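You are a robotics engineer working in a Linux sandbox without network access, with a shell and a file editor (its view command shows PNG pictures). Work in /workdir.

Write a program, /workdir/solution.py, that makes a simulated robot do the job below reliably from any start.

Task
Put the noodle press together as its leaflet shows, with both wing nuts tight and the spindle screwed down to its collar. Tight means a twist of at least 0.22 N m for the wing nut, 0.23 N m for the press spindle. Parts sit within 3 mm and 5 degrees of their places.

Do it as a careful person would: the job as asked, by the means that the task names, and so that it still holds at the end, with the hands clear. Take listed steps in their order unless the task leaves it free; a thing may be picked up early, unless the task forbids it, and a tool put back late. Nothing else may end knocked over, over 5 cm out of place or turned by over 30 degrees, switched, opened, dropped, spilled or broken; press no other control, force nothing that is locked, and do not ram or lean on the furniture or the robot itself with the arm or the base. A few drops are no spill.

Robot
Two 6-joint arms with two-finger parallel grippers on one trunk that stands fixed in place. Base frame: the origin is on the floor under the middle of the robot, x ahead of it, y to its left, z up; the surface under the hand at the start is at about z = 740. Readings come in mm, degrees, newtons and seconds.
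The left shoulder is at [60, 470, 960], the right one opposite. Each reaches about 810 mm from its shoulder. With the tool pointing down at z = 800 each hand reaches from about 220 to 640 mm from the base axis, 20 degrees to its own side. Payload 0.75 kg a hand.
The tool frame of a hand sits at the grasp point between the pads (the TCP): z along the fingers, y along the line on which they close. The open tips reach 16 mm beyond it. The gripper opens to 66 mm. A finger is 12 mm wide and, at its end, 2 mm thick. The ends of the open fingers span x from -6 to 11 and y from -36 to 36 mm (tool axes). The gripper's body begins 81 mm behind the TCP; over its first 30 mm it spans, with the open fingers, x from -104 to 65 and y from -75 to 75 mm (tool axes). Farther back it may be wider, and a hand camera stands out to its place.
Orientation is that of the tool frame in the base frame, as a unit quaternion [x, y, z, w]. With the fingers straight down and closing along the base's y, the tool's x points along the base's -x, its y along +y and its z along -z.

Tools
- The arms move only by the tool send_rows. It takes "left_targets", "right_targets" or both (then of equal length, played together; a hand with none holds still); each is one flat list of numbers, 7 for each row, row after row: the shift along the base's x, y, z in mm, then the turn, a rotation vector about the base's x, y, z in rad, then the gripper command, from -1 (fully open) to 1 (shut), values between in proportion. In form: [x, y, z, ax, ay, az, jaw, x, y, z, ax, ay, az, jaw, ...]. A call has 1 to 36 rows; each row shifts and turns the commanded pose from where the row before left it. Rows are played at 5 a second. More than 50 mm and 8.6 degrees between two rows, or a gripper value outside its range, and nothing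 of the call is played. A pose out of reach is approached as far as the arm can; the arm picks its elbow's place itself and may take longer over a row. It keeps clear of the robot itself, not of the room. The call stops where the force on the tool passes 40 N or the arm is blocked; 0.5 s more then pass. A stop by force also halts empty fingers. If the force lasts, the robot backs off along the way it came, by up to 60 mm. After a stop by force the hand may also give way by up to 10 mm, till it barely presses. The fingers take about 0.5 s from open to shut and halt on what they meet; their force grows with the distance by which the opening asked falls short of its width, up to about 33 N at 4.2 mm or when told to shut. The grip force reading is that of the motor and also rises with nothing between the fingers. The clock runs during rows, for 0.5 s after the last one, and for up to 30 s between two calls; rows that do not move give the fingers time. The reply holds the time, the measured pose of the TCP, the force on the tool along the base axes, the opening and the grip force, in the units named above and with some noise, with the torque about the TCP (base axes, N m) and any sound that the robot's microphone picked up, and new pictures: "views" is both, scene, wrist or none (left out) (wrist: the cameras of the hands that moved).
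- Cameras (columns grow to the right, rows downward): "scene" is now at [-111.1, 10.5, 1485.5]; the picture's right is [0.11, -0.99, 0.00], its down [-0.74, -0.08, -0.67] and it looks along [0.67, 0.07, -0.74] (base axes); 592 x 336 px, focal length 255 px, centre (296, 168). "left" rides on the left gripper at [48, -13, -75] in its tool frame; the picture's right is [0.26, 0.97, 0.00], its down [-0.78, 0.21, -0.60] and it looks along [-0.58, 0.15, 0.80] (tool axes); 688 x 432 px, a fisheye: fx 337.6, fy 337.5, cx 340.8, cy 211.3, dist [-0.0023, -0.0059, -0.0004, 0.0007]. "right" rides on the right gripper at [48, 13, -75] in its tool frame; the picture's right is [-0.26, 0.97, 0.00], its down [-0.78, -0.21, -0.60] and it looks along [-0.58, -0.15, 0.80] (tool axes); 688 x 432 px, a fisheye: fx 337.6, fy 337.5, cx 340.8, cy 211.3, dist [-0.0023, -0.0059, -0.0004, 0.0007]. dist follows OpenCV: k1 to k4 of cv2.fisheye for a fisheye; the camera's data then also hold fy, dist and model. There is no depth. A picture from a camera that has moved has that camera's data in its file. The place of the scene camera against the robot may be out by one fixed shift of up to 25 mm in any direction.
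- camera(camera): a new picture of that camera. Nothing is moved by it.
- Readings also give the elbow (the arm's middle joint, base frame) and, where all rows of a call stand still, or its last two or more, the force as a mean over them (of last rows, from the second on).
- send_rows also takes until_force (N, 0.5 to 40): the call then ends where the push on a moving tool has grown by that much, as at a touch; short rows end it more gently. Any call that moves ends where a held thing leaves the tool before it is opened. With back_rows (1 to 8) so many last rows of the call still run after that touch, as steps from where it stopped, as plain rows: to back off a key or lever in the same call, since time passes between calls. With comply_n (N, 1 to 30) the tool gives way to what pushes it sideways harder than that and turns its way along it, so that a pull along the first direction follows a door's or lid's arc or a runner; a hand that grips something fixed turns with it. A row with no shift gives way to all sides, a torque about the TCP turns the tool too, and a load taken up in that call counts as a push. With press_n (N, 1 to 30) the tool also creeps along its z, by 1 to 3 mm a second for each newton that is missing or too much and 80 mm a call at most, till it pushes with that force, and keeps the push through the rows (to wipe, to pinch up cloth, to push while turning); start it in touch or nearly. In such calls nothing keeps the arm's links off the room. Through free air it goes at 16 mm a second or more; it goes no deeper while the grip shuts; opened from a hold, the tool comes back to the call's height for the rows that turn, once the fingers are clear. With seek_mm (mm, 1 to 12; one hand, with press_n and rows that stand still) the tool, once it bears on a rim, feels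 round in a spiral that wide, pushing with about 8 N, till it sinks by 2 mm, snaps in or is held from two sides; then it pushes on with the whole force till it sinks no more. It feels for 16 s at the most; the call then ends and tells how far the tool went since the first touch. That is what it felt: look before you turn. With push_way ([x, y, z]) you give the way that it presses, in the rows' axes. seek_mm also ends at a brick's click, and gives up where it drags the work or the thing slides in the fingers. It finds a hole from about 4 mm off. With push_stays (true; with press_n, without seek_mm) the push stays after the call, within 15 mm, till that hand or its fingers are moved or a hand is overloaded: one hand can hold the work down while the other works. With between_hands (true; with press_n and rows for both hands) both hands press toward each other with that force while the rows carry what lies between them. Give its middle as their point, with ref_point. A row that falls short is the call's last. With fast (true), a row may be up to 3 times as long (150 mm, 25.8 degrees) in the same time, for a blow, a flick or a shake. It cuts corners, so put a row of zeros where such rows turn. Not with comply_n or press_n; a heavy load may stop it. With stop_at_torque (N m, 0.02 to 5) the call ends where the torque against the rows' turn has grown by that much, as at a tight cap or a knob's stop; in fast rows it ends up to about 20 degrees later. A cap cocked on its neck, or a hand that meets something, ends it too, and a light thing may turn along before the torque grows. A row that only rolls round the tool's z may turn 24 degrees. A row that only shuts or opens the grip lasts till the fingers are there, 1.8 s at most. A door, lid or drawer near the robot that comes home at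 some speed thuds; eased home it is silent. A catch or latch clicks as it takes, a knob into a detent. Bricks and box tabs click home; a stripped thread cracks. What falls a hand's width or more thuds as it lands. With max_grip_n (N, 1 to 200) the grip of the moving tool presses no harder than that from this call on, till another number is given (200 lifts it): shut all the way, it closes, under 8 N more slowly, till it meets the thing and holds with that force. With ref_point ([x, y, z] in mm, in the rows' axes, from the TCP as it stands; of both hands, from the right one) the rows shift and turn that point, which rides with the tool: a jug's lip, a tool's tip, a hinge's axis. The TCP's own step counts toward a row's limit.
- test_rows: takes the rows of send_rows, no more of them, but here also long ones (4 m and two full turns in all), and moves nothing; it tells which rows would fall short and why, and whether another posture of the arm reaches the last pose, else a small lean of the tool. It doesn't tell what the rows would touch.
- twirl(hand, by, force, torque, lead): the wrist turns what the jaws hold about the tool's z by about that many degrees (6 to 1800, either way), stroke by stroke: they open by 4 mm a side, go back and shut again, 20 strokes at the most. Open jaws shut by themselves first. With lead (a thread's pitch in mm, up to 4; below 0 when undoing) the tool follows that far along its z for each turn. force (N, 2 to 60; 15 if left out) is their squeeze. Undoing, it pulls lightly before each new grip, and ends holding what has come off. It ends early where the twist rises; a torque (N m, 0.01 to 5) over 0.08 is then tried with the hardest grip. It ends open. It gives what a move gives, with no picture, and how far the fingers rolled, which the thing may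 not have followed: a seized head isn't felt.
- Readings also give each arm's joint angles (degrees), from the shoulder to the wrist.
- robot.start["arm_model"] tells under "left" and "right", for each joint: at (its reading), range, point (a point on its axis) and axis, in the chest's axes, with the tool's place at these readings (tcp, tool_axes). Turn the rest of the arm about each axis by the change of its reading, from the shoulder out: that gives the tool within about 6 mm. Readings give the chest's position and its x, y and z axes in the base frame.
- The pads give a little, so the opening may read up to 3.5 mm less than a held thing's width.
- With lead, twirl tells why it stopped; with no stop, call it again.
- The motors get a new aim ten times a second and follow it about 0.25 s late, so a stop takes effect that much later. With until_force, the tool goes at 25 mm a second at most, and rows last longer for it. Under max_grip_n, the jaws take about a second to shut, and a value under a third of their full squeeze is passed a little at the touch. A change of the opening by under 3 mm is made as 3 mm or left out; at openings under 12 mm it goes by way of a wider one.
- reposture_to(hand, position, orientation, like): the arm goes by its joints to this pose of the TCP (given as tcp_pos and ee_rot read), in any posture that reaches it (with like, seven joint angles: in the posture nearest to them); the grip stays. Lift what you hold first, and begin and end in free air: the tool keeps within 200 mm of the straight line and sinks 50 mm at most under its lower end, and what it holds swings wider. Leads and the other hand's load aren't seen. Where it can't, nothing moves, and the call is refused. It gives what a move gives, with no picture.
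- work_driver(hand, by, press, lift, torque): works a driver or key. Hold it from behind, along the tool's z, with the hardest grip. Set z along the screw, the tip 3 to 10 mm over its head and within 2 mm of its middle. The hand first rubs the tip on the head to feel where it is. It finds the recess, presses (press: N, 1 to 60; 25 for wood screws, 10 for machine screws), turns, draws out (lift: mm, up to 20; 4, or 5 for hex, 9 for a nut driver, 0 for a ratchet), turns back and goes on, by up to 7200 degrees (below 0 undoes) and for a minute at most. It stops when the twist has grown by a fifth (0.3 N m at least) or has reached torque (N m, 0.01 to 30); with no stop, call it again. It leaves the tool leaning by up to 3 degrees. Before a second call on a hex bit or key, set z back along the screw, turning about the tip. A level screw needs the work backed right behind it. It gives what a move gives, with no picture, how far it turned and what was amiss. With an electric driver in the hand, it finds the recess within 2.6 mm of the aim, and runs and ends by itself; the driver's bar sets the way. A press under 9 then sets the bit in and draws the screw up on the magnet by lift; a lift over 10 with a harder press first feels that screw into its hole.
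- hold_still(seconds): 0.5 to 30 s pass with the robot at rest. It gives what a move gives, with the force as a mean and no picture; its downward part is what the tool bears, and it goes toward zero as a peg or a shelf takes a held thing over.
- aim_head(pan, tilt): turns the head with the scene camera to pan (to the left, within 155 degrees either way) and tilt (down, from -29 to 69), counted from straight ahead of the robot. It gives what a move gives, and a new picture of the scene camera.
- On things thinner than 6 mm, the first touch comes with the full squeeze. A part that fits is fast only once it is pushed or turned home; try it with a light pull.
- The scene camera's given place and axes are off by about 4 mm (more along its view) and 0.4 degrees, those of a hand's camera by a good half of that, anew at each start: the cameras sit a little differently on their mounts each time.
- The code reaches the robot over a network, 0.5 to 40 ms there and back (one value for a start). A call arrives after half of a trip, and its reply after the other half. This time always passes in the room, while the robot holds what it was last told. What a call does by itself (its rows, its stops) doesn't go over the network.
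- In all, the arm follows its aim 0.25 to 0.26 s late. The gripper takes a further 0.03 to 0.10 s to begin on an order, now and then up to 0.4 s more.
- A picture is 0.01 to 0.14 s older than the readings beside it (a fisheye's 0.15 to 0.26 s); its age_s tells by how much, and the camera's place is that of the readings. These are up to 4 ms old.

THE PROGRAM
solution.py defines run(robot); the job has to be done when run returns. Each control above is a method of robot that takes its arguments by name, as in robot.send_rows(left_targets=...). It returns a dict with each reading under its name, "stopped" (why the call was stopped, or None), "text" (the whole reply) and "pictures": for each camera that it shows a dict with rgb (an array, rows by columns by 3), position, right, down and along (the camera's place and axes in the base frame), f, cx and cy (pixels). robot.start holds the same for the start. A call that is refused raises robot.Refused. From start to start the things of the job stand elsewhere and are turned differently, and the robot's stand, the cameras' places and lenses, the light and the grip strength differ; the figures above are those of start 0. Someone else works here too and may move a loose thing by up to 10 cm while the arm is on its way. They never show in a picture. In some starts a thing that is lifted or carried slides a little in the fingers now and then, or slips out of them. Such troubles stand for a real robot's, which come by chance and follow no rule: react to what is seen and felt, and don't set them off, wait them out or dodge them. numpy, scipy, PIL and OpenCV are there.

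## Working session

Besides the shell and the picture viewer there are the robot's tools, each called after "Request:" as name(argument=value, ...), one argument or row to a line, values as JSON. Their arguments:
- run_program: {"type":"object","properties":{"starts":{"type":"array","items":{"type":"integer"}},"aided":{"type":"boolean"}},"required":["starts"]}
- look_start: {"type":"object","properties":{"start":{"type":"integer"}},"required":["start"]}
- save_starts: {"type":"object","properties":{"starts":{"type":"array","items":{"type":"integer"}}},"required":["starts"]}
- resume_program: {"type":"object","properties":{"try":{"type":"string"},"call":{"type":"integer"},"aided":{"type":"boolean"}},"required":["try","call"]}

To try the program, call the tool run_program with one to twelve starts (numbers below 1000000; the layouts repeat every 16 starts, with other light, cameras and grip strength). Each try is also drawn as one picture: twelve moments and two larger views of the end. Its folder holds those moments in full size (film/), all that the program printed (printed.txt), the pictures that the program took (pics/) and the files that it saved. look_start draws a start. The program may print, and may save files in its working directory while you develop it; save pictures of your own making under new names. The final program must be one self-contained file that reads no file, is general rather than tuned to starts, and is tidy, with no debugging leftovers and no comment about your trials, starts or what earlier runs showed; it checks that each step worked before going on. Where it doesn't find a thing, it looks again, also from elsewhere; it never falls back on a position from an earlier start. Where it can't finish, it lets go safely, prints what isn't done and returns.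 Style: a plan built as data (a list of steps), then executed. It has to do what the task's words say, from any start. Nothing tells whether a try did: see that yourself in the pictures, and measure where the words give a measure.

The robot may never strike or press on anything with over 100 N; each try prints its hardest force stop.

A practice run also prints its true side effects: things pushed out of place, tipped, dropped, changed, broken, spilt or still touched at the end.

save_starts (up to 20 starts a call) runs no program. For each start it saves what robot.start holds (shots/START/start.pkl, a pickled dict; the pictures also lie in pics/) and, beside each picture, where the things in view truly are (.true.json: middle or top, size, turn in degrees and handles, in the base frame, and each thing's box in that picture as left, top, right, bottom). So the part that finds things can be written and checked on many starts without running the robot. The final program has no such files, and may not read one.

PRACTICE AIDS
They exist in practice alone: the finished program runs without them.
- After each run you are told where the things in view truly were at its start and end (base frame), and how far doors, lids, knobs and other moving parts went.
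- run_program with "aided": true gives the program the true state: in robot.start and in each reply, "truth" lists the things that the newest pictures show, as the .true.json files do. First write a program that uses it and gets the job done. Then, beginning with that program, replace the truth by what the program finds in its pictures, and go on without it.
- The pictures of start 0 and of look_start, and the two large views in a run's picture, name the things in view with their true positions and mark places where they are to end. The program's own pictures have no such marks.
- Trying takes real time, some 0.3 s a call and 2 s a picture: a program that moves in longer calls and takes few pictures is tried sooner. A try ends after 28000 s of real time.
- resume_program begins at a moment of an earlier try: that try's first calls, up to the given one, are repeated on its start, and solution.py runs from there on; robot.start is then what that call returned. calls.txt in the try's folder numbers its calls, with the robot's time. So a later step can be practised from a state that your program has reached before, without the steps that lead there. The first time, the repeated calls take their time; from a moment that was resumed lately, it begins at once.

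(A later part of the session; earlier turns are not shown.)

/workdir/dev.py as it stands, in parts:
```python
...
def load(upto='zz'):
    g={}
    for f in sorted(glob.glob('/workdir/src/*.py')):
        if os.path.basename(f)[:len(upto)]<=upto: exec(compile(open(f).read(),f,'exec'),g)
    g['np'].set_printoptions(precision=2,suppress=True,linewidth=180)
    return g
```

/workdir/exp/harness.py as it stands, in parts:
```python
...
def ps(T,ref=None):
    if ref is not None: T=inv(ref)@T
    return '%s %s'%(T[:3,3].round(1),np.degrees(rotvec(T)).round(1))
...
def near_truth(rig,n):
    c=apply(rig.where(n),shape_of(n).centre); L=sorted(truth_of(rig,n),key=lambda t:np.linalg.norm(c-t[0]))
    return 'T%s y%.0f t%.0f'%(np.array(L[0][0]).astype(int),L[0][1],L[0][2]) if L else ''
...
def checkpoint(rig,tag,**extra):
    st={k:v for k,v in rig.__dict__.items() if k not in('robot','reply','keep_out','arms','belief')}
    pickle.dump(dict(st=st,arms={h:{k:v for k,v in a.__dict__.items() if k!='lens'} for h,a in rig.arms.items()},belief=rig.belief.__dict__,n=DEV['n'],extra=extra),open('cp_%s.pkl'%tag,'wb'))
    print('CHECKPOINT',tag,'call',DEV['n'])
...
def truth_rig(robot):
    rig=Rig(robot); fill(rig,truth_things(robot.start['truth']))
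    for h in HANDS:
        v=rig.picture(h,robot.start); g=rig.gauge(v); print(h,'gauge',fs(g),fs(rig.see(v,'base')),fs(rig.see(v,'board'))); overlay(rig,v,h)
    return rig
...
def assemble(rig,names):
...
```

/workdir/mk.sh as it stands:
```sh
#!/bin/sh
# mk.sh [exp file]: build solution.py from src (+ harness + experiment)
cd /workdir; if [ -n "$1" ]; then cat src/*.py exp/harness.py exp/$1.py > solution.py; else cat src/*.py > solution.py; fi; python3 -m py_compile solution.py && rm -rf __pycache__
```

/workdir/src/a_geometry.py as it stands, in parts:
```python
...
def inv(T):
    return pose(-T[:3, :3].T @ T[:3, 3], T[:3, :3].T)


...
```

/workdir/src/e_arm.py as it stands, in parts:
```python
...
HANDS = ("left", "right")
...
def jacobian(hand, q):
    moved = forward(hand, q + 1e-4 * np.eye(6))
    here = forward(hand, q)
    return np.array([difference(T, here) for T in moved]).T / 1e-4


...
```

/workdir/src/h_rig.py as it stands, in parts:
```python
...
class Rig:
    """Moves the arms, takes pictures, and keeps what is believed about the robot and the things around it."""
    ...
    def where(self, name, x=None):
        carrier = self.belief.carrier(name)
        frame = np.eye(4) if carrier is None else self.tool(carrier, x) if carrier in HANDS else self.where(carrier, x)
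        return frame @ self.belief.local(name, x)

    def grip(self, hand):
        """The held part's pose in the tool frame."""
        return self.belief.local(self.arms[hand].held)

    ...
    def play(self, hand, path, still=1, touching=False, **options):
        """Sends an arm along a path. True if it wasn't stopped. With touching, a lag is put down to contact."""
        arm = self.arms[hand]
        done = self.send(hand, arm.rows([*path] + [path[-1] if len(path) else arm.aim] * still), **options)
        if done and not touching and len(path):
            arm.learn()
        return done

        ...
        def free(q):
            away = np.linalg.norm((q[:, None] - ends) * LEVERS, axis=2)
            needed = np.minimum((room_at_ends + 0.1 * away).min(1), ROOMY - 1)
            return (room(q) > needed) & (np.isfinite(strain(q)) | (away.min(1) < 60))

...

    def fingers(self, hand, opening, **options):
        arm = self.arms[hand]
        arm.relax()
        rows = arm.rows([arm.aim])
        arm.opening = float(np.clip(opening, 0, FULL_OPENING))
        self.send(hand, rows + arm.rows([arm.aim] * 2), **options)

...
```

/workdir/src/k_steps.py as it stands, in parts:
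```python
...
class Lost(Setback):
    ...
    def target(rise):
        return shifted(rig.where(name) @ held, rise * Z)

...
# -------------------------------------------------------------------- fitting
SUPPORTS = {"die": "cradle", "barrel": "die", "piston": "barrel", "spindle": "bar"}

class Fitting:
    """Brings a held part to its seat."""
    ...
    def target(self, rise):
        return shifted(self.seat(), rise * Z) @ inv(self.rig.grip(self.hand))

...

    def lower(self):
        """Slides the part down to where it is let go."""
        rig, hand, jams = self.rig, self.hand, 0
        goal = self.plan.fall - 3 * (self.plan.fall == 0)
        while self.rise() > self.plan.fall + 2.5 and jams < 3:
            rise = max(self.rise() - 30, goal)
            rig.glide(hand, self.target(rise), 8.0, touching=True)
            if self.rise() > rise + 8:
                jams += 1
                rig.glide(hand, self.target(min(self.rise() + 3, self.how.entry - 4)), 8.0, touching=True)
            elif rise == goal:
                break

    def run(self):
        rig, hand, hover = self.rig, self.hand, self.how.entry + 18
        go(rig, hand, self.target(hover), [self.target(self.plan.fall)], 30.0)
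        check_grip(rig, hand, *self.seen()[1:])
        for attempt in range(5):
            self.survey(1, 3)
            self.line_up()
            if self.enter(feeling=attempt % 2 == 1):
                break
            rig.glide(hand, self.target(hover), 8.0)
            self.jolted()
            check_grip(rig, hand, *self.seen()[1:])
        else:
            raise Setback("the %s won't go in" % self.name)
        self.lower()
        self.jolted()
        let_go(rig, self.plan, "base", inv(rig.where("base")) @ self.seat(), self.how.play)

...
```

```bash
cd /workdir && python3 - <<'E'
import pickle,numpy as np
L=pickle.load(open('runs/026_start4/log.pkl','rb'))
for n,name,a,r in L[-4:]:
    print(n,name,{k:(len(v)//7 if 'targets' in k else v) for k,v in a.items()})
    print(r['text'][:1100]); print()
E
```

```text
95 send_rows {'left_targets': 3}
clock: 283.6
left_tcp_pos: [520.8, 375.4, 811.5]
left_ee_rot: [0.986, 0.122, 0.11, -0.014]
left_contact_force: [1.1, -0.6, 0.4]
left_mean force: [1.77, -0.57, 0.58]
left_wrist_torque: [0.14, 0.14, 0.04]
left_gripper_width: 39.7
left_grasp_force: 32.5
left_joint angles: [14.2, 28.9, 0.0, 99.8, -9.4, 40.4, -145.2]
left_elbow: [250.9, 422.0, 1194.0]
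right_tcp_pos: [340.2, 67.2, 888.1]
right_ee_rot: [0.326, 0.868, 0.181, 0.329]
right_contact_force: [-0.3, -2.1, 1.0]
right_mean force: [0.03, -2.13, 1.28]
right_wrist_torque: [-0.08, 0.08, -0.03]
right_gripper_width: 65.9
right_grasp_force: 0.1
right_joint angles: [74.5, 44.8, 0.0, 64.6, -47.3, 59.9, 136.6]
right_elbow: [128.2, -225.9, 1130.9]
left joints allow a turn about the tool's z of: [30.0, -320.0]
chest position: [0.0, -0.1, 959.9]
chest axes: [[1.0, 0.0, 0.0], [0.0, 1.0, 0.0], [0.0, 0.0, 1.0]]
head pan, tilt: [15.4, 47.5]

96 send_rows {'left_targets': 6}
clock: 285.3
left_tcp_pos: [522.6, 375.3, 841.7]
left_ee_rot: [0.986, 0.118, 0.114, -0.014]
left_contact_force: [0.1, 0.3, -5.4]
left_wrist_torque: [0.01, -0.08, 0.02]
left_gripper_width: 39.7
left_grasp_force: 33.1
left_joint angles: [14.2, 25.6, 0.0, 98.6, -8.8, 44.5, -146.4]
left_elbow: [238.0, 424.8, 1205.0]
right_tcp_pos: [340.2, 67.2, 888.1]
right_ee_rot: [0.326, 0.868, 0.181, 0.329]
right_contact_force: [0.2, -2.5, 1.7]
right_wrist_torque: [-0.05, 0.05, -0.01]
right_gripper_width: 65.9
right_grasp_force: 0.1
right_joint angles: [74.5, 44.8, 0.0, 64.6, -47.3, 59.9, 136.6]
right_elbow: [128.2, -225.9, 1130.9]
left joints allow a turn about the tool's z of: [30.0, -320.0]
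chest position: [0.0, -0.1, 959.9]
chest axes: [[1.0, 0.0, 0.0], [0.0, 1.0, 0.0], [0.0, 0.0, 1.0]]
head pan, tilt: [15.4, 47.5]

97 send_rows {'right_targets': 31}
clock: 292.3
left_tcp_pos: [522.7, 375.2, 842.1]
left_ee_rot: [0.986, 0.118, 0.114, -0.014]
left_contact_force: [1.1, -1.0, -4.3]
left_wrist_torque: [-0.02, -0.11, 0.06]
left_gripper_width: 39.7
left_grasp_force: 33.4
left_joint angles: [14.2, 25.6, 0.0, 98.6, -8.8, 44.5, -146.5]
left_elbow: [238.0, 424.8, 1205.0]
right_tcp_pos: [315.5, -425.6, 1057.6]
right_ee_rot: [-0.087, 0.992, -0.001, 0.088]
right_contact_force: [4.0, 2.2, 2.7]
right_wrist_torque: [0.03, -0.03, -0.04]
right_gripper_width: 65.9
right_grasp_force: 0.0
right_joint angles: [10.6, -25.5, 0.0, 115.9, -1.1, 79.5, 0.7]
right_elbow: [-14.0, -484.0, 1256.0]
right joints allow a turn about the tool's z of: [170.0, -170.0]
chest position: [0.0, -0.1, 959.9]
chest axes: [[1.0, 0.0, 0.0], [0.0, 1.0, 0.0], [0.0, 0.0, 1.0]]
head pan, tilt: [15.4, 47.5]

98 send_rows {'left_targets': 27}
clock: 295.1
left_tcp_pos: [520.5, 311.0, 878.9]
left_ee_rot: [0.921, 0.378, 0.089, 0.046]
left_contact_force: [-3.6, 0.8, -1.2]
left_wrist_torque: [0.03, -0.07, 0.02]
left_gripper_width: 0.0
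left_grasp_force: 23.7
left_joint angles: [20.3, 24.8, 0.0, 91.5, -3.8, 52.7, -113.1]
left_elbow: [228.9, 407.9, 1206.8]
right_tcp_pos: [315.4, -425.7, 1057.4]
right_ee_rot: [-0.087, 0.992, -0.001, 0.088]
right_contact_force: [0.3, -0.3, 0.6]
right_wrist_torque: [-0.02, 0.02, 0.04]
right_gripper_width: 65.9
right_grasp_force: 0.0
right_joint angles: [10.6, -25.5, 0.0, 116.0, -1.1, 79.5, 0.7]
right_elbow: [-14.0, -484.0, 1256.0]
left joints allow a turn about the tool's z of: [60.0, -280.0]
chest position: [0.0, -0.1, 959.9]
chest axes: [[1.0, 0.0, 0.0], [0.0, 1.0, 0.0], [0.0, 0.0, 1.0]]
head pan, tilt: [15.4, 47.5]
stopped in row 9 (left hand): the held thing left the tool; the commanded pose is now the measured one
```

View /workdir/runs/026_start4/film.png

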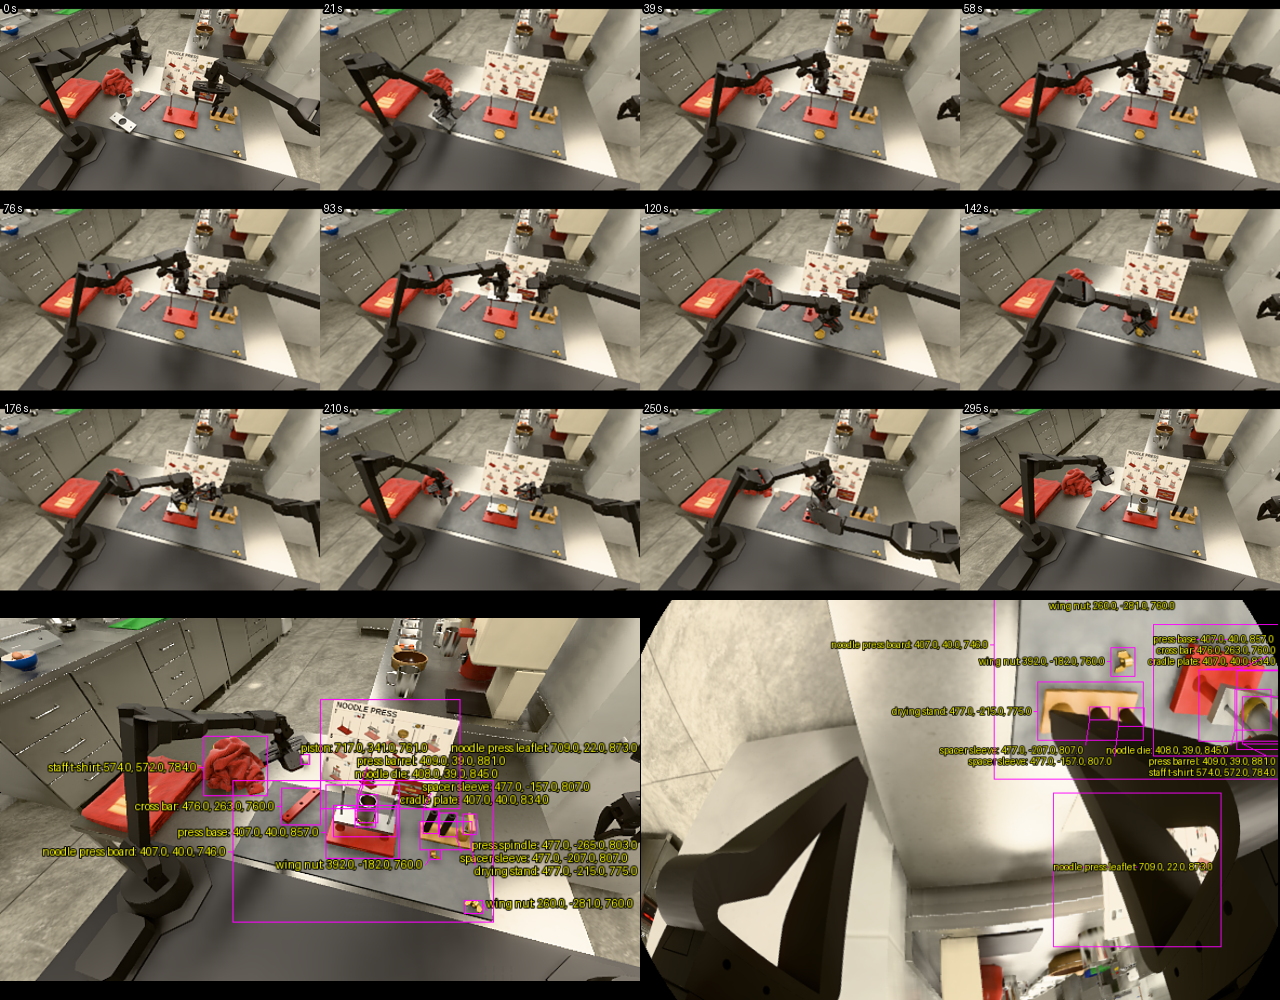

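```bash
cd /workdir && sed -n 1,32p runs/026_start4/printed.txt | cut -c1-200; python3 - <<'E'
import pickle,numpy as np
from scipy.spatial.transform import Rotation as Ro
np.set_printoptions(precision=1,suppress=True,linewidth=200)
L=pickle.load(open('runs/026_start4/log.pkl','rb'))
for n,name,a,r in L[24:37]:
    t=[(x['centre'],x['yaw'],x['tilt']) for x in r.get('truth',[]) if x['name']=='cradle plate']
    rows=np.array(a.get('left_targets',[0]*7)).reshape(-1,7)
    R=Ro.from_quat(r['left_ee_rot']).as_matrix()
    print(n,len(rows),rows[:,:3].sum(0),np.degrees(rows[:,3:6].sum(0)),'tcp',np.array(r['left_tcp_pos']),'z',np.degrees(R[:,2]),'F',np.array(r['left_contact_force']),np.array(r['left_wrist_torque'])*10,r['left_gripper_width'],t)
E
```

```text
left gauge 0.84/146 z2.4 0.56/110 z2.6 0.67/31 z0.3
right gauge 0.74/133 z0.9 0.63/201 z1.7 0.70/47 z0.9
PLAN cradle l 1.1 fall0 pt[28  0 12] w7 take 10/-109 put 10/90 0s
 #2 look left | base 0.00/0 z0.0 NO | board 0.76/36 z1.6 | cradle 0.74/326 z0.2 mid [275.8 380.1 759. ] T[276 380 759] y-109 t0
 #4 look left | base 0.00/0 z0.0 NO | board 0.60/20 z0.7 NO | cradle 0.66/338 z1.6 mid [275.7 380.3 759. ] T[276 380 759] y-109 t0
    settle 1.5|6 0.9|-0
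    width 6.2
 #13 look left | base 0.75/34 z1.2 | cradle 0.62/195 z0.8 mid [406.9  41.7 991.6] T[408  44 992] y89 t2
 #16 look right | base 0.63/94 z1.1 | cradle 0.69/167 z3.6 mid [407.   43.9 991.9] T[408  43 992] y89 t2
 #20 look right | base 0.55/284 z0.9 | cradle 0.65/109 z1.2 mid [407.4  43.6 991.9] T[408  43 992] y89 t2
 #22 look right | base 0.56/196 z0.6 | cradle 0.69/122 z1.5 mid [407.6  43.8 991.7] T[408  43 992] y89 t2
    settle 4.8|18 0.8|-1 0.3|-0 0.6|0
 #26 look right | base 0.55/165 z0.9 | cradle 0.70/237 z0.9 mid [407.2  40.6 973.7] T[407  40 975] y90 t1
    line_up [ -0.2  -0.6 139.7] [ 0.1 -0.1 -0.2] doubt 0.71
    enter True feel=False off [ -0.7   0.9 127.2] [ 0.2 -0.1  0.3]
    lower [ -1.1   0.1 123.2] [1.  0.4 0.2]
 #36 look left | base 0.35/53 z0.8 | cradle 0.09/28 z1.9 NO mid [407.   39.9 834. ] T[408  40 944] y90 t6
DONE cradle 105 s sim 127 real
CHECKPOINT cradle call 36
PLAN die l 0.5 fall0 pt[ 0  0 19] w58 take 0/-180 put 0/174 1s
 #39 look left | base 0.71/66 z1.3 | board 0.66/22 z0.4 NO | die 0.41/131 z3.1 mid [280.4  24.7 763.4] T[281  26 764] y-25 t0
 #41 look left | base 0.78/48 z0.6 | board 0.58/17 z0.7 NO | die 0.49/229 z1.9 mid [280.2  24.1 763.2] T[281  26 764] y-25 t0
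    settle 2.2|7 1.3|-0
    settle 4.0|9 3.1|-1 0.5|-1
    width 57.0
 #53 look left | base 0.82/74 z1.1 | die 0.44/212 z1.9 mid [407.4  41.4 872.2] T[407  41 872] y-122 t1 | cradle 0.83/170 z3.1 mid [407.2  39.9 833.9] T[407  40 834] y90 t0
 #56 look right | base 0.65/190 z0.9 | die 0.47/63 z1.0 mid [407.5  41.4 872. ] T[407  41 872] y-122 t1 | cradle 0.68/290 z2.1 mid [407.4  40.  833.3] T[407  40 834] y90 t0
    settle 1.8|14 1.5|1 0.7|-1
 #59 look right | base 0.63/184 z0.5 | die 0.48/59 z0.6 mid [407.   39.9 857.1] T[407  40 857] y-121 t1 | cradle 0.66/224 z0.5 mid [407.4  40.  833.2] T[407  40 834] y90 t0
    line_up [ 0.7 -0.1 12.1] [-0.1 -0.2 -0.1] doubt 0.52
    enter True feel=False off [-0.5 -0.4  0.5] [-0.2 -0.1 -0.1]
    lower [-0.5 -0.4  0.5] [-0.2 -0.1 -0.1]
25 10 [0.3 0.1 0. ] [-0.4  0.4 -0.3] tcp [377.7  38.8 986.4] z [  3.1  -9.4 -56.4] F [ 6.4 -8.5 -2.9] [0.7 0.6 0.7] 6.2 [([407.0, 40.0, 975.0], 90.0, 1)]
26 1 [0 0 0] [0. 0. 0.] tcp [377.7  38.8 986.4] z [  3.1  -9.4 -56.4] F [ 5.8 -8.  -2.4] [0.7 1.2 0.7] 6.2 [([407.0, 40.0, 975.0], 90.0, 1)]
27 8 [ -2.5  -4.8 -30.5] [1.5 0.8 0.3] tcp [378.2  37.1 973.8] z [  3.2  -9.4 -56.4] F [-0.7  1.2  0.2] [ 1.3  1.  -0.7] 6.2 [([408.0, 39.0, 962.0], 90.0, 1)]
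28 7 [ -0.4  -1.4 -27.9] [-0.1  0.1 -1. ] tcp [378.4  37.1 962. ] z [  4.  -10.4 -56.2] F [-2.6  4.2 16.3] [ 3.1 -0.3  0. ] 6.2 [([408.0, 39.0, 952.0], 90.0, 3)]
29 6 [ 6.2  3.1 42.6] [-1.9 -1.6  1.5] tcp [377.6  37.7 971.7] z [  3.7 -10.2 -56.3] F [-0.3 -0.7 -5.9] [ 0.6  0.1 -0.2] 6.2 [([408.0, 39.0, 961.0], 90.0, 0)]
30 6 [ -1.8   0.1 -44.5] [ 1.8  1.7 -0.9] tcp [378.5  38.4 955.5] z [  3.4 -10.1 -56.3] F [-2.2  3.  14.2] [ 2.8  0.9 -0.5] 6.2 [([408.0, 40.0, 945.0], 90.0, 6)]
31 6 [ 2.  -0.6 37.8] [-1.8 -1.6  0.9] tcp [378.6  38.6 963.2] z [  3.4  -9.9 -56.3] F [-3.7  2.7 -7.6] [-0.1  0.  -1. ] 6.2 [([408.0, 40.0, 952.0], 90.0, 6)]
32 7 [ -1.8   0.5 -46.4] [ 1.8  1.6 -0.9] tcp [378.4  38.5 955.5] z [  3.9 -10.7 -56.2] F [-4.7  7.2 17.5] [ 3.   2.6 -0.8] 6.2 [([408.0, 40.0, 945.0], 90.0, 6)]
33 7 [ 1.9 -0.3 46.6] [-1.8 -1.6  0.9] tcp [378.4  38.6 969.5] z [  3.7 -10.2 -56.3] F [-5.8  6.9 -6. ] [-0.2  0.3 -0.6] 6.2 [([408.0, 40.0, 958.0], 90.0, 5)]
34 3 [-2.6 -0.5  0.1] [-0.1  0.4 -0.5] tcp [378.8  36.3 971.9] z [  3.7 -10.9 -56.1] F [-2.5  2.5 -2.1] [-0.3 -0.7  0.8] 19.2 [([408.0, 40.0, 944.0], 90.0, 6)]
35 18 [-13.4   9.1 150.4] [-2.   0.   1.9] tcp [ 371.    40.9 1121.1] z [  4.2 -12.7 -55.7] F [ 5.7 -8.2  3.9] [ 0.   0.6 -1. ] 19.2 [([408.0, 40.0, 944.0], 90.0, 6)]
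36 1 [ 0.1 -0.1 -0.2] [-0.  0. -0.] tcp [ 371.1   41.  1121.1] z [  4.2 -12.6 -55.7] F [ 3.2 -3.7 -0.9] [-0.6 -0.1 -0.7] 19.2 [([408.0, 40.0, 944.0], 90.0, 6)]
37 31 [-111.5   37.  -148.6] [  -7.5   34.5 -170.3] tcp [259.6  81.5 976.2] z [-28.3  15.2 -47.4] F [ 6.8 -9.6  0.4] [ 1.  -0.2  0.6] 65.6 [([408.0, 40.0, 944.0], 90.0, 6)]
```

```bash
cd /workdir && ls runs/026_start4/pics | head -40 | tr '\n' ' '; cat ov.py; cat crop.py | head -20; ls runs/020_start10/pics | tr '\n' ' '
```

```text
000_left.json 000_left.png 000_right.json 000_right.png 000_scene.json 000_scene.png 003_left.json 003_left.png 005_left.json 005_left.png 019_left.json 019_left.png 024_right.json 024_right.png 031_right.json 031_right.png 034_right.json 034_right.png 039_right.json 039_right.png 053_left.json 053_left.png 058_left.json 058_left.png 060_left.json 060_left.png 076_left.json 076_left.png 080_right.json 080_right.png 084_right.json 084_right.png 088_left.json 088_left.png 094_left.json 094_left.png 096_left.json 096_left.png 105_left.json 105_left.png import sys,cv2,glob,numpy as np
# ov.py run cols scale n[:x0,y0,x1,y1] ...   (overlays of a run; box in the 688x432 picture as shown)
run=sorted(glob.glob('/workdir/runs/%s*'%sys.argv[1]))[-1]; cols=int(sys.argv[2]); sc=float(sys.argv[3]); ims=[]
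for a in sys.argv[4:]:
    n,_,box=a.partition(':')
    if n[0]=='p':
        f=glob.glob(run+'/pics/%03d*.png'%int(n[1:]))[0]; im=cv2.resize(cv2.imread(f),None,fx=2,fy=2,interpolation=cv2.INTER_CUBIC); im=im if 'scene' in f else im[::-1,::-1]
    else: im=cv2.imread(sorted(glob.glob(run+'/ov%s*.jpg'%n.zfill(3)))[0])
    if box: x0,y0,x1,y1=[2*int(v) for v in box.split(',')]; im=im[y0:y1,x0:x1]
    im=cv2.resize(im,None,fx=sc/2,fy=sc/2,interpolation=cv2.INTER_AREA if sc<2 else cv2.INTER_CUBIC); cv2.putText(im,n,(3,14),0,0.5,(0,255,255),1); ims.append(im)
H,W=max(i.shape[0] for i in ims),max(i.shape[1] for i in ims)
ims=[np.pad(i,((0,H-i.shape[0]),(0,W-i.shape[1]),(0,0))) for i in ims]
while len(ims)%cols: ims.append(0*ims[0])
cv2.imwrite('/workdir/pics/a.png',np.vstack([np.hstack(ims[i:i+cols]) for i in range(0,len(ims),cols)]))
import sys,cv2,numpy as np
# crop.py out scale file x0 y0 x1 y1 [file ...]  (coordinates in the 180-degree rotated picture)
out,sc=sys.argv[1],float(sys.argv[2]); a=sys.argv[3:]; ims=[]
while a:
    f=a[0]; x0,y0,x1,y1=map(int,a[1:5]); a=a[5:]
    im=cv2.imread(f)
    if 'scene' not in f: im=im[::-1,::-1]
    ims.append(cv2.resize(im[y0:y1,x0:x1],None,fx=sc,fy=sc,interpolation=cv2.INTER_CUBIC))
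H=max(i.shape[0] for i in ims)
cv2.imwrite(out,np.hstack([np.pad(i,((0,H-i.shape[0]),(0,4),(0,0))) for i in ims]))
000_left.json 000_left.png 000_right.json 000_right.png 000_scene.json 000_scene.png 004_right.json 004_right.png 008_right.json 008_right.png 014_right.json 014_right.png 020_right.json 020_right.png 023_left.json 023_left.png 028_left.json 028_left.png 032_left.json 032_left.png 033_right.json 033_right.png 
```

```bash
cd /workdir && python3 ov.py 020 2 1 p23 p28 p32 p33
```

```text
(no output)
```

View /workdir/pics/a.png

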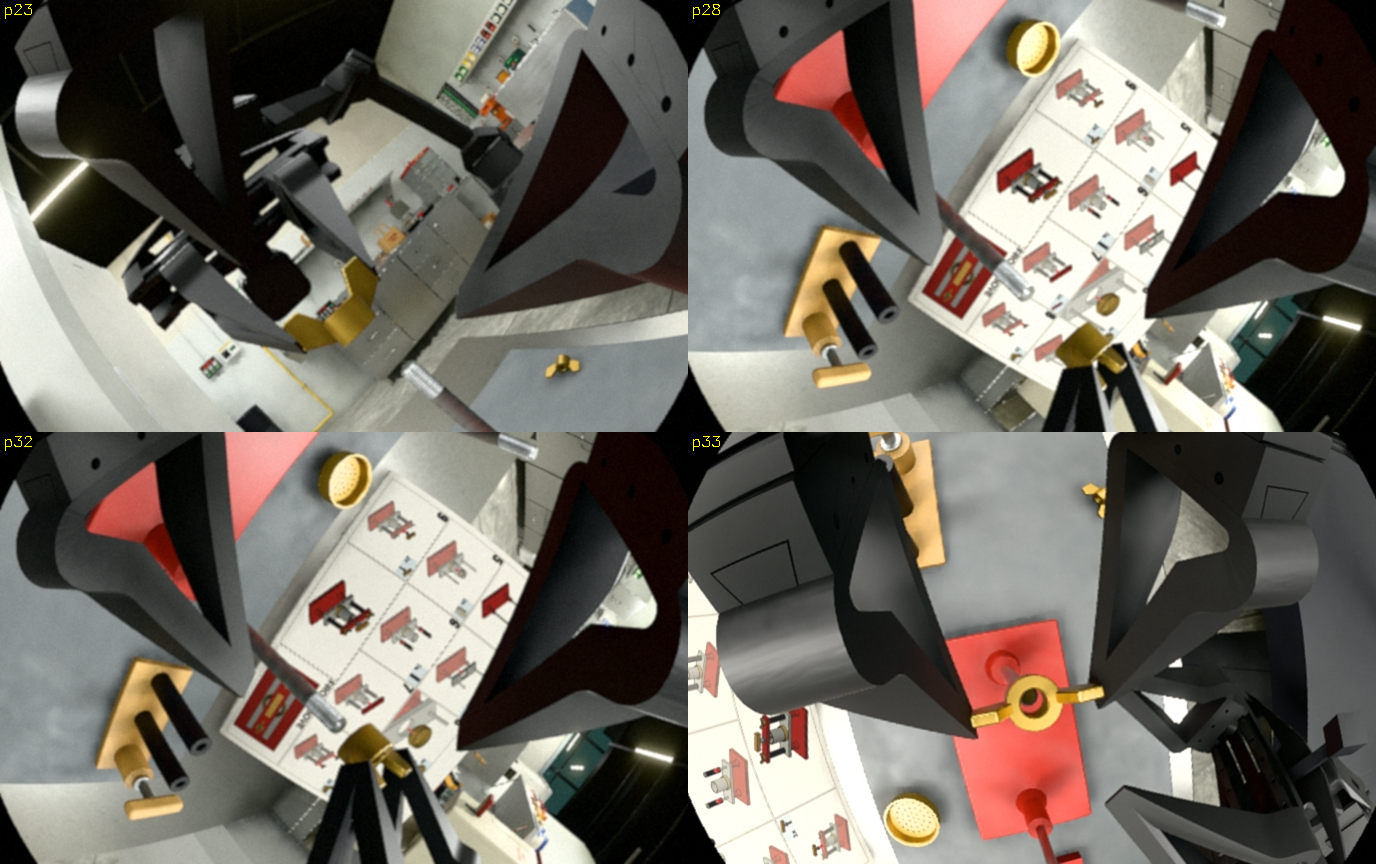

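```bash
cd /workdir && for r in runs/0{08,09,10,11,12,13,14,15,16,17,18,19}*; do echo "$r $(ls $r/log.pkl 2>/dev/null) $(wc -l < $r/printed.txt) $(grep -c cradle $r/printed.txt)"; done; python3 - <<'E'
import pickle,numpy as np,glob
np.set_printoptions(precision=1,suppress=True,linewidth=200)
for f in sorted(glob.glob('runs/01[0-8]*/log.pkl')):
    L=pickle.load(open(f,'rb')); out=[]
    for e in L:
        r=e[-1]
        t=[(x['centre'],x['yaw'],x['tilt']) for x in r.get('truth',[]) if x['name']=='cradle plate']
        if t and 820<t[0][0][2]<972:
            s='%.0f/%d'%(t[0][0][2]-759,t[0][2])
            if not out or out[-1]!=s: out.append(s)
    print(f,' '.join(out))
E
```

```text
runs/008_start9 runs/008_start9/log.pkl 33 0
runs/009_start9 runs/009_start9/log.pkl 32 0
runs/010_start9 runs/010_start9/log.pkl 22 6
runs/011_start9 runs/011_start9/log.pkl 16 0
runs/012_start3 runs/012_start3/log.pkl 15 0
runs/012_start9 runs/012_start9/log.pkl 14 0
runs/013_start3 runs/013_start3/log.pkl 52 0
runs/014_start3 runs/014_start3/log.pkl 21 6
runs/015_start3 runs/015_start3/log.pkl 8 1
runs/016_start3 runs/016_start3/log.pkl 38 1
runs/017_start3 runs/017_start3/log.pkl 10 0
runs/018_start2 runs/018_start2/log.pkl 66 7
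runs/019_start2 runs/019_start2/log.pkl 31 1
runs/010_start9/log.pkl 204/81 149/102
runs/011_start9/log.pkl 
runs/012_start3/log.pkl 
runs/012_start9/log.pkl 
runs/013_start3/log.pkl 
runs/014_start3/log.pkl 211/1
runs/015_start3/log.pkl 210/1 148/2
runs/016_start3/log.pkl 210/0 207/0 204/3 202/7 203/8 205/9 203/8 205/9 200/8 210/1 210/0 210/1 210/0 210/1 210/0 210/1 138/4 200/10 75/0
runs/017_start3/log.pkl 75/0
runs/018_start2/log.pkl 211/0 210/1 210/2 210/0 211/1 210/1 210/2 211/1 211/0 196/1 212/1 210/1 210/2 210/0 212/1 210/1 210/2 210/0 212/1 210/1 210/2 210/0 212/0 201/2 210/1
```

```bash
cd /workdir
python3 - <<'E'
import re
p='/workdir/src/h_rig.py'; s=open(p).read()
s=s.replace('''    def fingers(self, hand, opening, **options):''','''    def stir(self, hand, down, sideways, rounds=2):
        """Pushes a part that is on its way in down with a light force, and to all sides in turn (N)."""
        arm = self.arms[hand]
        give = jacobian(hand, arm.q)[:3] / 1000 / arm.STIFFNESS
        angles = np.arange(12 * rounds) * np.pi / 6
        forces = [(sideways * np.cos(a), sideways * np.sin(a), -down) for a in angles] + [(0, 0, -down)]
        self.play(hand, arm.q + np.array(forces) @ give, touching=True)

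    def fingers(self, hand, opening, **options):''')
open(p,'w').write(s)
p='/workdir/src/k_steps.py'; s=open(p).read()
a=s.index('    def lower(self):'); b=s.index('    def run(self):')
s=s[:a]+'''    def lower(self):
        """Slides the part down to where it is let go: in short steps, so that a catch isn't forced but stirred free."""
        rig, hand, catches = self.rig, self.hand, 0
        goal, ledge = self.plan.fall - 3 * (self.plan.fall == 0), LEDGE - self.end[2, 3] if self.support == "base" else -np.inf
        while self.rise() > self.plan.fall + 2.5:
            rise = max(self.rise() - (6 if abs(self.rise() - ledge - 1) < 9 else 15), goal)
            if self.rise() > ledge + 2:
                rise = max(rise, ledge - 4)
            rig.glide(hand, self.target(rise), 5.0, touching=True)
            if self.rise() > max(rise + 2.5, self.plan.fall + 2.5):
                catches += 1
                if catches > 8:
                    return False
                rig.stir(hand, 3, min(1 + catches, 4))
        return True

'''+s[b:]
s=s.replace('SUPPORTS = {','LEDGE = 194.0  # where the rods widen, under their threads\nSUPPORTS = {')
open(p,'w').write(s)
E
cat > exp/e19.py <<'E'
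def tr(rig):
    h=[h for h in HANDS if rig.arms[h].held]
    if not h: return ''
    n=rig.arms[h[0]].held
    return '%s %s F%s'%(ps(rig.where(n),rig.where('base')),near_truth(rig,n),np.round(rig.reply[h[0]+'_contact_force']))
_lower=Fitting.lower
def lower(self):
    g,s=Rig.glide,Rig.stir
    def glide(r,h,goal,*a,**k):
        x=g(r,h,goal,*a,**k); print('      glide to %.0f'%((inv(r.where('base'))@goal@r.grip(h))[2,3]),tr(r)); return x
    def stir(r,h,*a,**k):
        s(r,h,*a,**k); print('      stir',a,tr(r))
    Rig.glide,Rig.stir=glide,stir
    checkpoint(self.rig,'in_'+self.name.replace(' ','_'),fit={k:v for k,v in self.__dict__.items() if k not in('rig','how','plan')},plan=self.plan.__dict__)
    try: return _lower(self)
    finally: Rig.glide,Rig.stir=g,s
Fitting.lower=lower
def main(robot):
    rig=truth_rig(robot); assemble(rig,['cradle'])
E
./mk.sh e19
```

```text
(no output)
```

Request:
run_program(
  starts=[4,3,8],
  aided=true,
)

```text
start 4: the program ran to its end; ended at 46 s after 16 calls; force stops 0; side effects: none; picture: runs/027_start4/film.png
truly, at the start (base frame, mm): cradle plate middle [276.0, 380.0, 759.0], turned -109.0 degrees; noodle die middle [281.0, 26.0, 764.0], turned -25.0 degrees; press barrel middle [433.0, 449.0, 777.0], turned -57.0 degrees; piston middle [524.0, 381.0, 781.0], turned 132.0 degrees; spacer sleeve middle [477.0, -157.0, 807.0], turned -90.0 degrees; spacer sleeve middle [477.0, -207.0, 807.0], turned -90.0 degrees; cross bar middle [476.0, 264.0, 760.0], turned 158.0 degrees; wing nut middle [389.0, -183.0, 761.0], turned 15.0 degrees; wing nut middle [258.0, -283.0, 761.0], turned -121.0 degrees; press spindle middle [477.0, -265.0, 803.0], turned 0.0 degrees; press base middle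 [407.0, 40.0, 857.0], turned -90.0 degrees; noodle press board middle [407.0, 40.0, 746.0], turned -90.0 degrees; drying stand middle [477.0, -215.0, 775.0], turned -90.0 degrees; staff t-shirt middle [574.0, 572.0, 784.0], its own corners (two of the hem, then the upper outer ends) [[480.0, 564.0, 744.0], [585.0, 591.0, 742.0], [494.0, 443.0, 752.0], [504.0, 632.0, 741.0]], the middle of its top edge [685.0, 540.0, 745.0], 12% lying open; noodle press leaflet middle [709.0, 22.0, 873.0], turned -95.0 degrees
truly, at the end (base frame, mm): cradle plate middle [280.0, 378.0, 759.0], turned -109.0 degrees; noodle die middle [281.0, 26.0, 764.0], turned -25.0 degrees; press barrel middle [433.0, 449.0, 777.0], turned -57.0 degrees; piston middle [524.0, 381.0, 781.0], turned 132.0 degrees; spacer sleeve middle [477.0, -157.0, 807.0], turned -90.0 degrees; spacer sleeve middle [477.0, -207.0, 807.0], turned -90.0 degrees; cross bar middle [476.0, 264.0, 760.0], turned 158.0 degrees; wing nut middle [392.0, -182.0, 760.0], turned 15.0 degrees; wing nut middle [259.0, -281.0, 760.0], turned -121.0 degrees; press spindle middle [477.0, -265.0, 803.0], turned 0.0 degrees; press base middle [407.0, 40.0, 857.0], turned -90.0 degrees; noodle press board middle [407.0, 40.0, 746.0], turned -90.0 degrees; noodle press leaflet middle [709.0, 22.0, 873.0], turned -95.0 degrees; drying stand middle [477.0, -215.0, 775.0], turned -90.0 degrees
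left gauge 0.84/146 z2.4 0.56/110 z2.6 0.67/31 z0.3
right gauge 0.74/133 z0.9 0.63/201 z1.7 0.70/47 z0.9
PLAN cradle l 1.1 fall0 pt[28  0 12] w7 take 10/-109 put 10/90 0s
 #2 look left | base 0.00/0 z0.0 NO | board 0.77/36 z1.6 | cradle 0.73/327 z0.2 mid [275.8 380.2 759. ] T[276 380 759] y-109 t0
 #4 look left | base 0.00/0 z0.0 NO | board 0.70/23 z0.3 NO | cradle 0.66/331 z0.5 mid [275.8 380.1 759. ] T[276 380 759] y-109 t0
    settle 0.9|5 1.2|-0
    settle 2.7|8 2.9|-1 0.8|1
 #11 send_rows STOPPED stopped in row 6 (left hand): the held thing left the tool; the commanded pose is now the measured one []
    width 0.0
 #16 look left | base 0.77/35 z1.0 | cradle 0.15/46 z2.7 NO mid [407.9  41.3 992.4] T[280 378 759] y-109 t0
Traceback (most recent call last):
  File "solution.py", line 1760, in run
    try: main(robot)
         ~~~~^^^^^^^
  File "solution.py", line 1803, in main
    rig=truth_rig(robot); assemble(rig,['cradle'])
                          ~~~~~~~~^^^^^^^^^^^^^^^^
  File "solution.py", line 1783, in assemble
    Fitting(rig,plan).run(); v=rig.look(plan.hand,name); print('DONE',name,'%.0f s sim %.0f real'%(rig.reply['clock']-c0,time.time()-t)); break
    ~~~~~~~~~~~~~~~~~~~~~^^
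  File "solution.py", line 1657, in run
    check_grip(rig, hand, *self.seen()[1:])
    ~~~~~~~~~~^^^^^^^^^^^^^^^^^^^^^^^^^^^^^
  File "solution.py", line 1539, in check_grip
    raise Lost("the %s has slipped" % name)
<run_path>.Lost: the cradle has slipped

real time 38 s, calls 16

start 3: the program ran to its end; ended at 132 s after 50 calls; force stops 0; side effects: none; picture: runs/027_start3/film.png
truly, at the start (base frame, mm): cradle plate middle [276.0, 287.0, 759.0], turned -110.0 degrees; noodle die middle [256.0, -68.0, 764.0], turned 1.0 degrees; press barrel middle [443.0, 227.0, 789.0], turned -15.0 degrees; piston middle [438.0, 337.0, 781.0], turned 103.0 degrees; spacer sleeve middle [477.0, -207.0, 807.0], turned -90.0 degrees; spacer sleeve middle [477.0, -257.0, 807.0], turned -90.0 degrees; cross bar middle [375.0, 318.0, 760.0], turned 86.0 degrees; wing nut middle [221.0, 31.0, 748.0], turned -109.0 degrees; wing nut middle [394.0, -243.0, 761.0], turned -118.0 degrees; press spindle middle [477.0, -315.0, 803.0], turned 0.0 degrees; press base middle [407.0, -10.0, 857.0], turned -90.0 degrees; noodle press board middle [407.0, -10.0, 746.0], turned -90.0 degrees; drying stand middle [477.0, -265.0, 775.0], turned -90.0 degrees; noodle press leaflet middle [722.0, -21.0, 873.0], turned -91.0 degrees
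truly, at the end (base frame, mm): cradle plate middle [406.0, -11.0, 834.0], turned 90.0 degrees; noodle die middle [256.0, -68.0, 764.0], turned 1.0 degrees; press barrel middle [443.0, 227.0, 789.0], turned -15.0 degrees; piston middle [438.0, 337.0, 781.0], turned 103.0 degrees; spacer sleeve middle [477.0, -207.0, 807.0], turned -90.0 degrees; spacer sleeve middle [477.0, -257.0, 807.0], turned -90.0 degrees; cross bar middle [375.0, 318.0, 760.0], turned 86.0 degrees; wing nut middle [221.0, 31.0, 748.0], turned -109.0 degrees; wing nut middle [395.0, -241.0, 760.0], turned -118.0 degrees; press spindle middle [477.0, -315.0, 803.0], turned 0.0 degrees; press base middle [407.0, -10.0, 857.0], turned -90.0 degrees; noodle press board middle [407.0, -10.0, 746.0], turned -90.0 degrees; drying stand middle [477.0, -265.0, 775.0], turned -90.0 degrees; noodle press leaflet middle [722.0, -21.0, 873.0], turned -91.0 degrees
 0.8|6 0.7|-1
    settle 1.4|9 1.3|-1 0.8|-1
    width 6.2
 #16 look left | base 0.73/25 z0.6 NO | cradle 0.55/180 z1.1 mid [402.2  -9.1 989.2] T[403  -7 990] y89 t2
 #18 look right | base 0.57/254 z0.9 | cradle 0.69/231 z2.2 mid [402.9  -7.3 988.9] T[403  -7 990] y89 t2
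 #21 look right | base 0.62/279 z1.3 | cradle 0.67/65 z1.4 mid [403.3  -7.4 989.4] T[403  -7 990] y89 t2
 #23 look right | base 0.62/280 z0.7 | cradle 0.77/137 z1.7 mid [403.6  -7.2 989.3] T[403  -7 990] y89 t2
    settle 4.8|16 1.0|-1 0.4|2 1.4|-3 1.8|2
 #28 look right | base 0.64/270 z0.6 | cradle 0.69/161 z0.6 mid [407.6 -12.1 975.3] T[407 -11 976] y90 t0
    settle 2.1|1 1.0|-1 1.4|0 0.6|1
 #32 look right | base 0.63/266 z0.5 | cradle 0.66/159 z0.3 mid [407.   -9.7 974.5] T[406  -9 975] y90 t0
    line_up [  0.1  -0.2 140.5] [ 0.2 -0.3 -0.2] doubt 0.95
    enter True feel=False off [ -0.2   0.8 125. ] [ 0.   0.5 -0.3]
CHECKPOINT in_cradle call 33
      glide to 194 [ -0.   -0.5 194.5] [ -0.9  -0.  179.8] T[406  -9 954] y90 t1 F[ 10. -13.  -2.]
      glide to 188 [  0.1  -0.3 187. ] [ -0.9   0.  179.9] T[406  -9 947] y90 t1 F[ 3. -3. -1.]
      glide to 181 [ -0.2  -0.  179. ] [ -0.3  -0.5 179.8] T[406  -9 939] y90 t1 F[-6. 10. -5.]
      glide to 164 [  0.7  -2.1 166.6] [   0.4    0.1 -179.9] T[407 -11 926] y90 t1 F[-0. -0. -0.]
      stir (3, 2) [  0.4  -0.3 162.2] [   1.     1.3 -179.7] T[407 -10 922] y90 t1 F[ 11. -12.  -2.]
      glide to 147 [  1.3  -0.4 151.4] [ -0.6   0.3 180. ] T[408  -9 911] y90 t1 F[ 8. -9. -3.]
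      stir (3, 3) [  0.4  -0.8 147.9] [ -1.   -0.7 179.5] T[407 -10 907] y90 t1 F[ 1. -1. -1.]
      glide to 133 [ -0.3  -1.4 131.7] [ -0.7  -0.2 179.6] T[406 -10 891] y90 t1 F[ 4. -3. -1.]
      glide to 117 [  0.1  -1.9 119. ] [ -0.7   0.1 179.6] T[406 -11 878] y90 t1 F[ 0. -2. -1.]
      glide to 104 [  0.2  -2.4 104.9] [ -0.6  -0.2 179.6] T[407 -11 864] y90 t1 F[-0.  2. -1.]
      glide to 95 [ 0.2 -2.3 99.4] [ -0.7   0.1 179.6] T[406 -11 859] y90 t1 F[ 0. -1.  2.]
      stir (3, 4) [ 0.4 -1.6 97.8] [ -1.3  -0.9 179.1] T[406 -10 857] y90 t1 F[-2.  4.  2.]
      glide to 95 [ 1.  -2.5 97.9] [ -0.3   0.3 179.7] T[407 -11 857] y90 t1 F[ 5. -7. -5.]
      stir (3, 4) [-0.2 -2.6 94. ] [ -0.3  -0.3 179.3] T[406 -11 853] y90 t2 F[ 6. -7.  4.]
    lower [ 0.2  2.6 19. ] [-0.2  0.2 -0.7]
 #50 look left | base 0.65/95 z0.8 | cradle 0.75/259 z1.8 mid [406.5 -10.4 833.9] T[406 -11 834] y90 t0
DONE cradle 132 s sim 183 real
CHECKPOINT cradle call 50
real time 184 s, calls 50

start 8: the program ran to its end; ended at 121 s after 42 calls; force stops 0; side effects: none; picture: runs/027_start8/film.png
truly, at the start (base frame, mm): cradle plate middle [292.0, 140.0, 759.0], turned -90.0 degrees; noodle die middle [537.0, 38.0, 764.0], turned -10.0 degrees; press barrel middle [484.0, 134.0, 789.0], turned 24.0 degrees; piston middle [477.0, 240.0, 781.0], turned -105.0 degrees; spacer sleeve middle [477.0, -307.0, 807.0], turned -90.0 degrees; spacer sleeve middle [477.0, -357.0, 807.0], turned -90.0 degrees; cross bar middle [382.0, 140.0, 760.0], turned -90.0 degrees; wing nut middle [412.0, -310.0, 761.0], turned -55.0 degrees; wing nut middle [504.0, -188.0, 761.0], turned -52.0 degrees; press spindle middle [477.0, -415.0, 803.0], turned 0.0 degrees; press base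 middle [407.0, -110.0, 857.0], turned -90.0 degrees; noodle press board middle [407.0, -110.0, 746.0], turned -90.0 degrees; drying stand middle [477.0, -365.0, 775.0], turned -90.0 degrees; noodle press leaflet middle [707.0, -94.0, 873.0], turned -90.0 degrees; staff t-shirt middle [574.0, 422.0, 784.0], its own corners (two of the hem, then the upper outer ends) [[480.0, 414.0, 744.0], [584.0, 441.0, 742.0], [493.0, 293.0, 752.0], [504.0, 482.0, 741.0]], the middle of its top edge [685.0, 390.0, 745.0], 12% lying open
truly, at the end (base frame, mm): cradle plate middle [408.0, -109.0, 834.0], turned -90.0 degrees; noodle die middle [537.0, 38.0, 764.0], turned -10.0 degrees; press barrel middle [484.0, 134.0, 789.0], turned 24.0 degrees; piston middle [477.0, 240.0, 781.0], turned -105.0 degrees; spacer sleeve middle [477.0, -307.0, 807.0], turned -90.0 degrees; spacer sleeve middle [477.0, -357.0, 807.0], turned -90.0 degrees; cross bar middle [382.0, 140.0, 760.0], turned -90.0 degrees; wing nut middle [414.0, -313.0, 760.0], turned -55.0 degrees; wing nut middle [506.0, -191.0, 760.0], turned -52.0 degrees; press spindle middle [477.0, -415.0, 803.0], turned 0.0 degrees; press base middle [407.0, -110.0, 857.0], turned -90.0 degrees; noodle press board middle [407.0, -110.0, 746.0], turned -90.0 degrees; noodle press leaflet middle [707.0, -94.0, 873.0], turned -90.0 degrees; drying stand middle [477.0, -365.0, 775.0], turned -90.0 degrees
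ge 0.86/161 z1.7 0.65/119 z1.5 0.67/31 z1.2
right gauge 0.81/144 z1.0 0.48/170 z1.5 0.61/38 z1.1
PLAN cradle r 2.0 fall20 pt[28  0 12] w7 take 20/-90 put 20/-90 0s
 #4 look right | base 0.00/0 z0.0 NO | board 0.57/12 z0.5 NO | cradle 0.87/380 z0.9 mid [291.8 139.9 759. ] T[292 140 759] y-90 t0
 #6 look right | base 0.00/0 z0.0 NO | board 0.56/11 z0.5 NO | cradle 0.69/360 z1.1 mid [291.8 139.8 759. ] T[292 140 759] y-90 t0
    settle 4.4|1 1.3|2
    settle 4.4|14 3.3|-2 1.1|-2
    width 6.2
 #16 look right | base 0.57/33 z0.2 | cradle 0.64/201 z0.8 mid [ 406.4 -111.1  988.8] T[ 406 -111  989] y-90 t1
 #19 look left | base 0.66/212 z1.9 | cradle 0.77/100 z0.8 mid [ 406.  -111.8  989. ] T[ 406 -111  989] y-90 t1
 #21 look left | base 0.66/254 z0.7 | cradle 0.71/359 z2.4 mid [ 406.6 -111.5  989.1] T[ 406 -111  989] y-90 t1
 #24 look left | base 0.59/294 z1.0 | cradle 0.57/202 z1.5 mid [ 407.  -111.5  989. ] T[ 406 -111  989] y-90 t1
    settle 2.0|15 1.8|-0 1.3|1 0.7|0
 #28 look left | base 0.59/267 z0.3 | cradle 0.67/246 z1.0 mid [ 406.7 -110.2  973.9] T[ 406 -109  974] y-91 t0
    line_up [  0.3   0.2 139.9] [0.3 0.  0. ] doubt 0.61
    enter True feel=False off [ -0.3  -0.8 129.5] [-0.3  0.3  0.1]
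CHECKPOINT in_cradle call 29
      glide to 190 [  0.9  -0.  192.5] [ -0.6  -0.8 179.9] T[ 407 -109  952] y-91 t1 F[1. 1. 3.]
      glide to 186 [  0.9  -0.1 190.3] [ -0.6  -0.8 179.8] T[ 407 -109  950] y-91 t2 F[-1. -3.  3.]
      stir (3, 2) [  0.   -1.9 188.1] [   1.5   -0.5 -179.4] T[ 406 -111  947] y-90 t2 F[ 6.  5. -2.]
      glide to 182 [ -0.   -0.4 180.8] [   0.2   -0.2 -179.7] T[ 406 -109  940] y-90 t2 F[-0. -2. -1.]
      glide to 166 [  0.3  -0.3 166.1] [  -0.     0.  -179.9] T[ 407 -109  925] y-91 t2 F[ 1. -0.  0.]
      glide to 151 [  0.3  -0.4 150.8] [  -0.2   -0.  -179.7] T[ 407 -109  910] y-91 t2 F[ 1. -1.  1.]
      glide to 136 [  0.2  -0.5 136.5] [  -0.3   -0.2 -179.9] T[ 407 -109  895] y-91 t1 F[-2. -1.  2.]
      glide to 121 [  0.1  -0.8 120.9] [  -0.5   -0.2 -179.9] T[ 407 -109  880] y-91 t2 F[-0. -1.  1.]
      glide to 106 [  0.2  -0.9 105.4] [  -0.6   -0.  -179.6] T[ 408 -109  864] y-90 t2 F[-2. -1.  1.]
      glide to 95 [ 0.4 -1.  94.3] [  -0.2   -0.4 -179.6] T[ 408 -109  853] y-90 t1 F[-2. -2.  2.]
    lower [-0.4  1.  19.3] [ 0.3 -0.1  0.4]
 #42 look right | base 0.48/66 z1.1 | cradle 0.50/132 z1.3 mid [ 407.6 -110.1  834. ] T[ 408 -109  834] y-90 t0
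DONE cradle 121 s sim 158 real
CHECKPOINT cradle call 42
real time 160 s, calls 42
```

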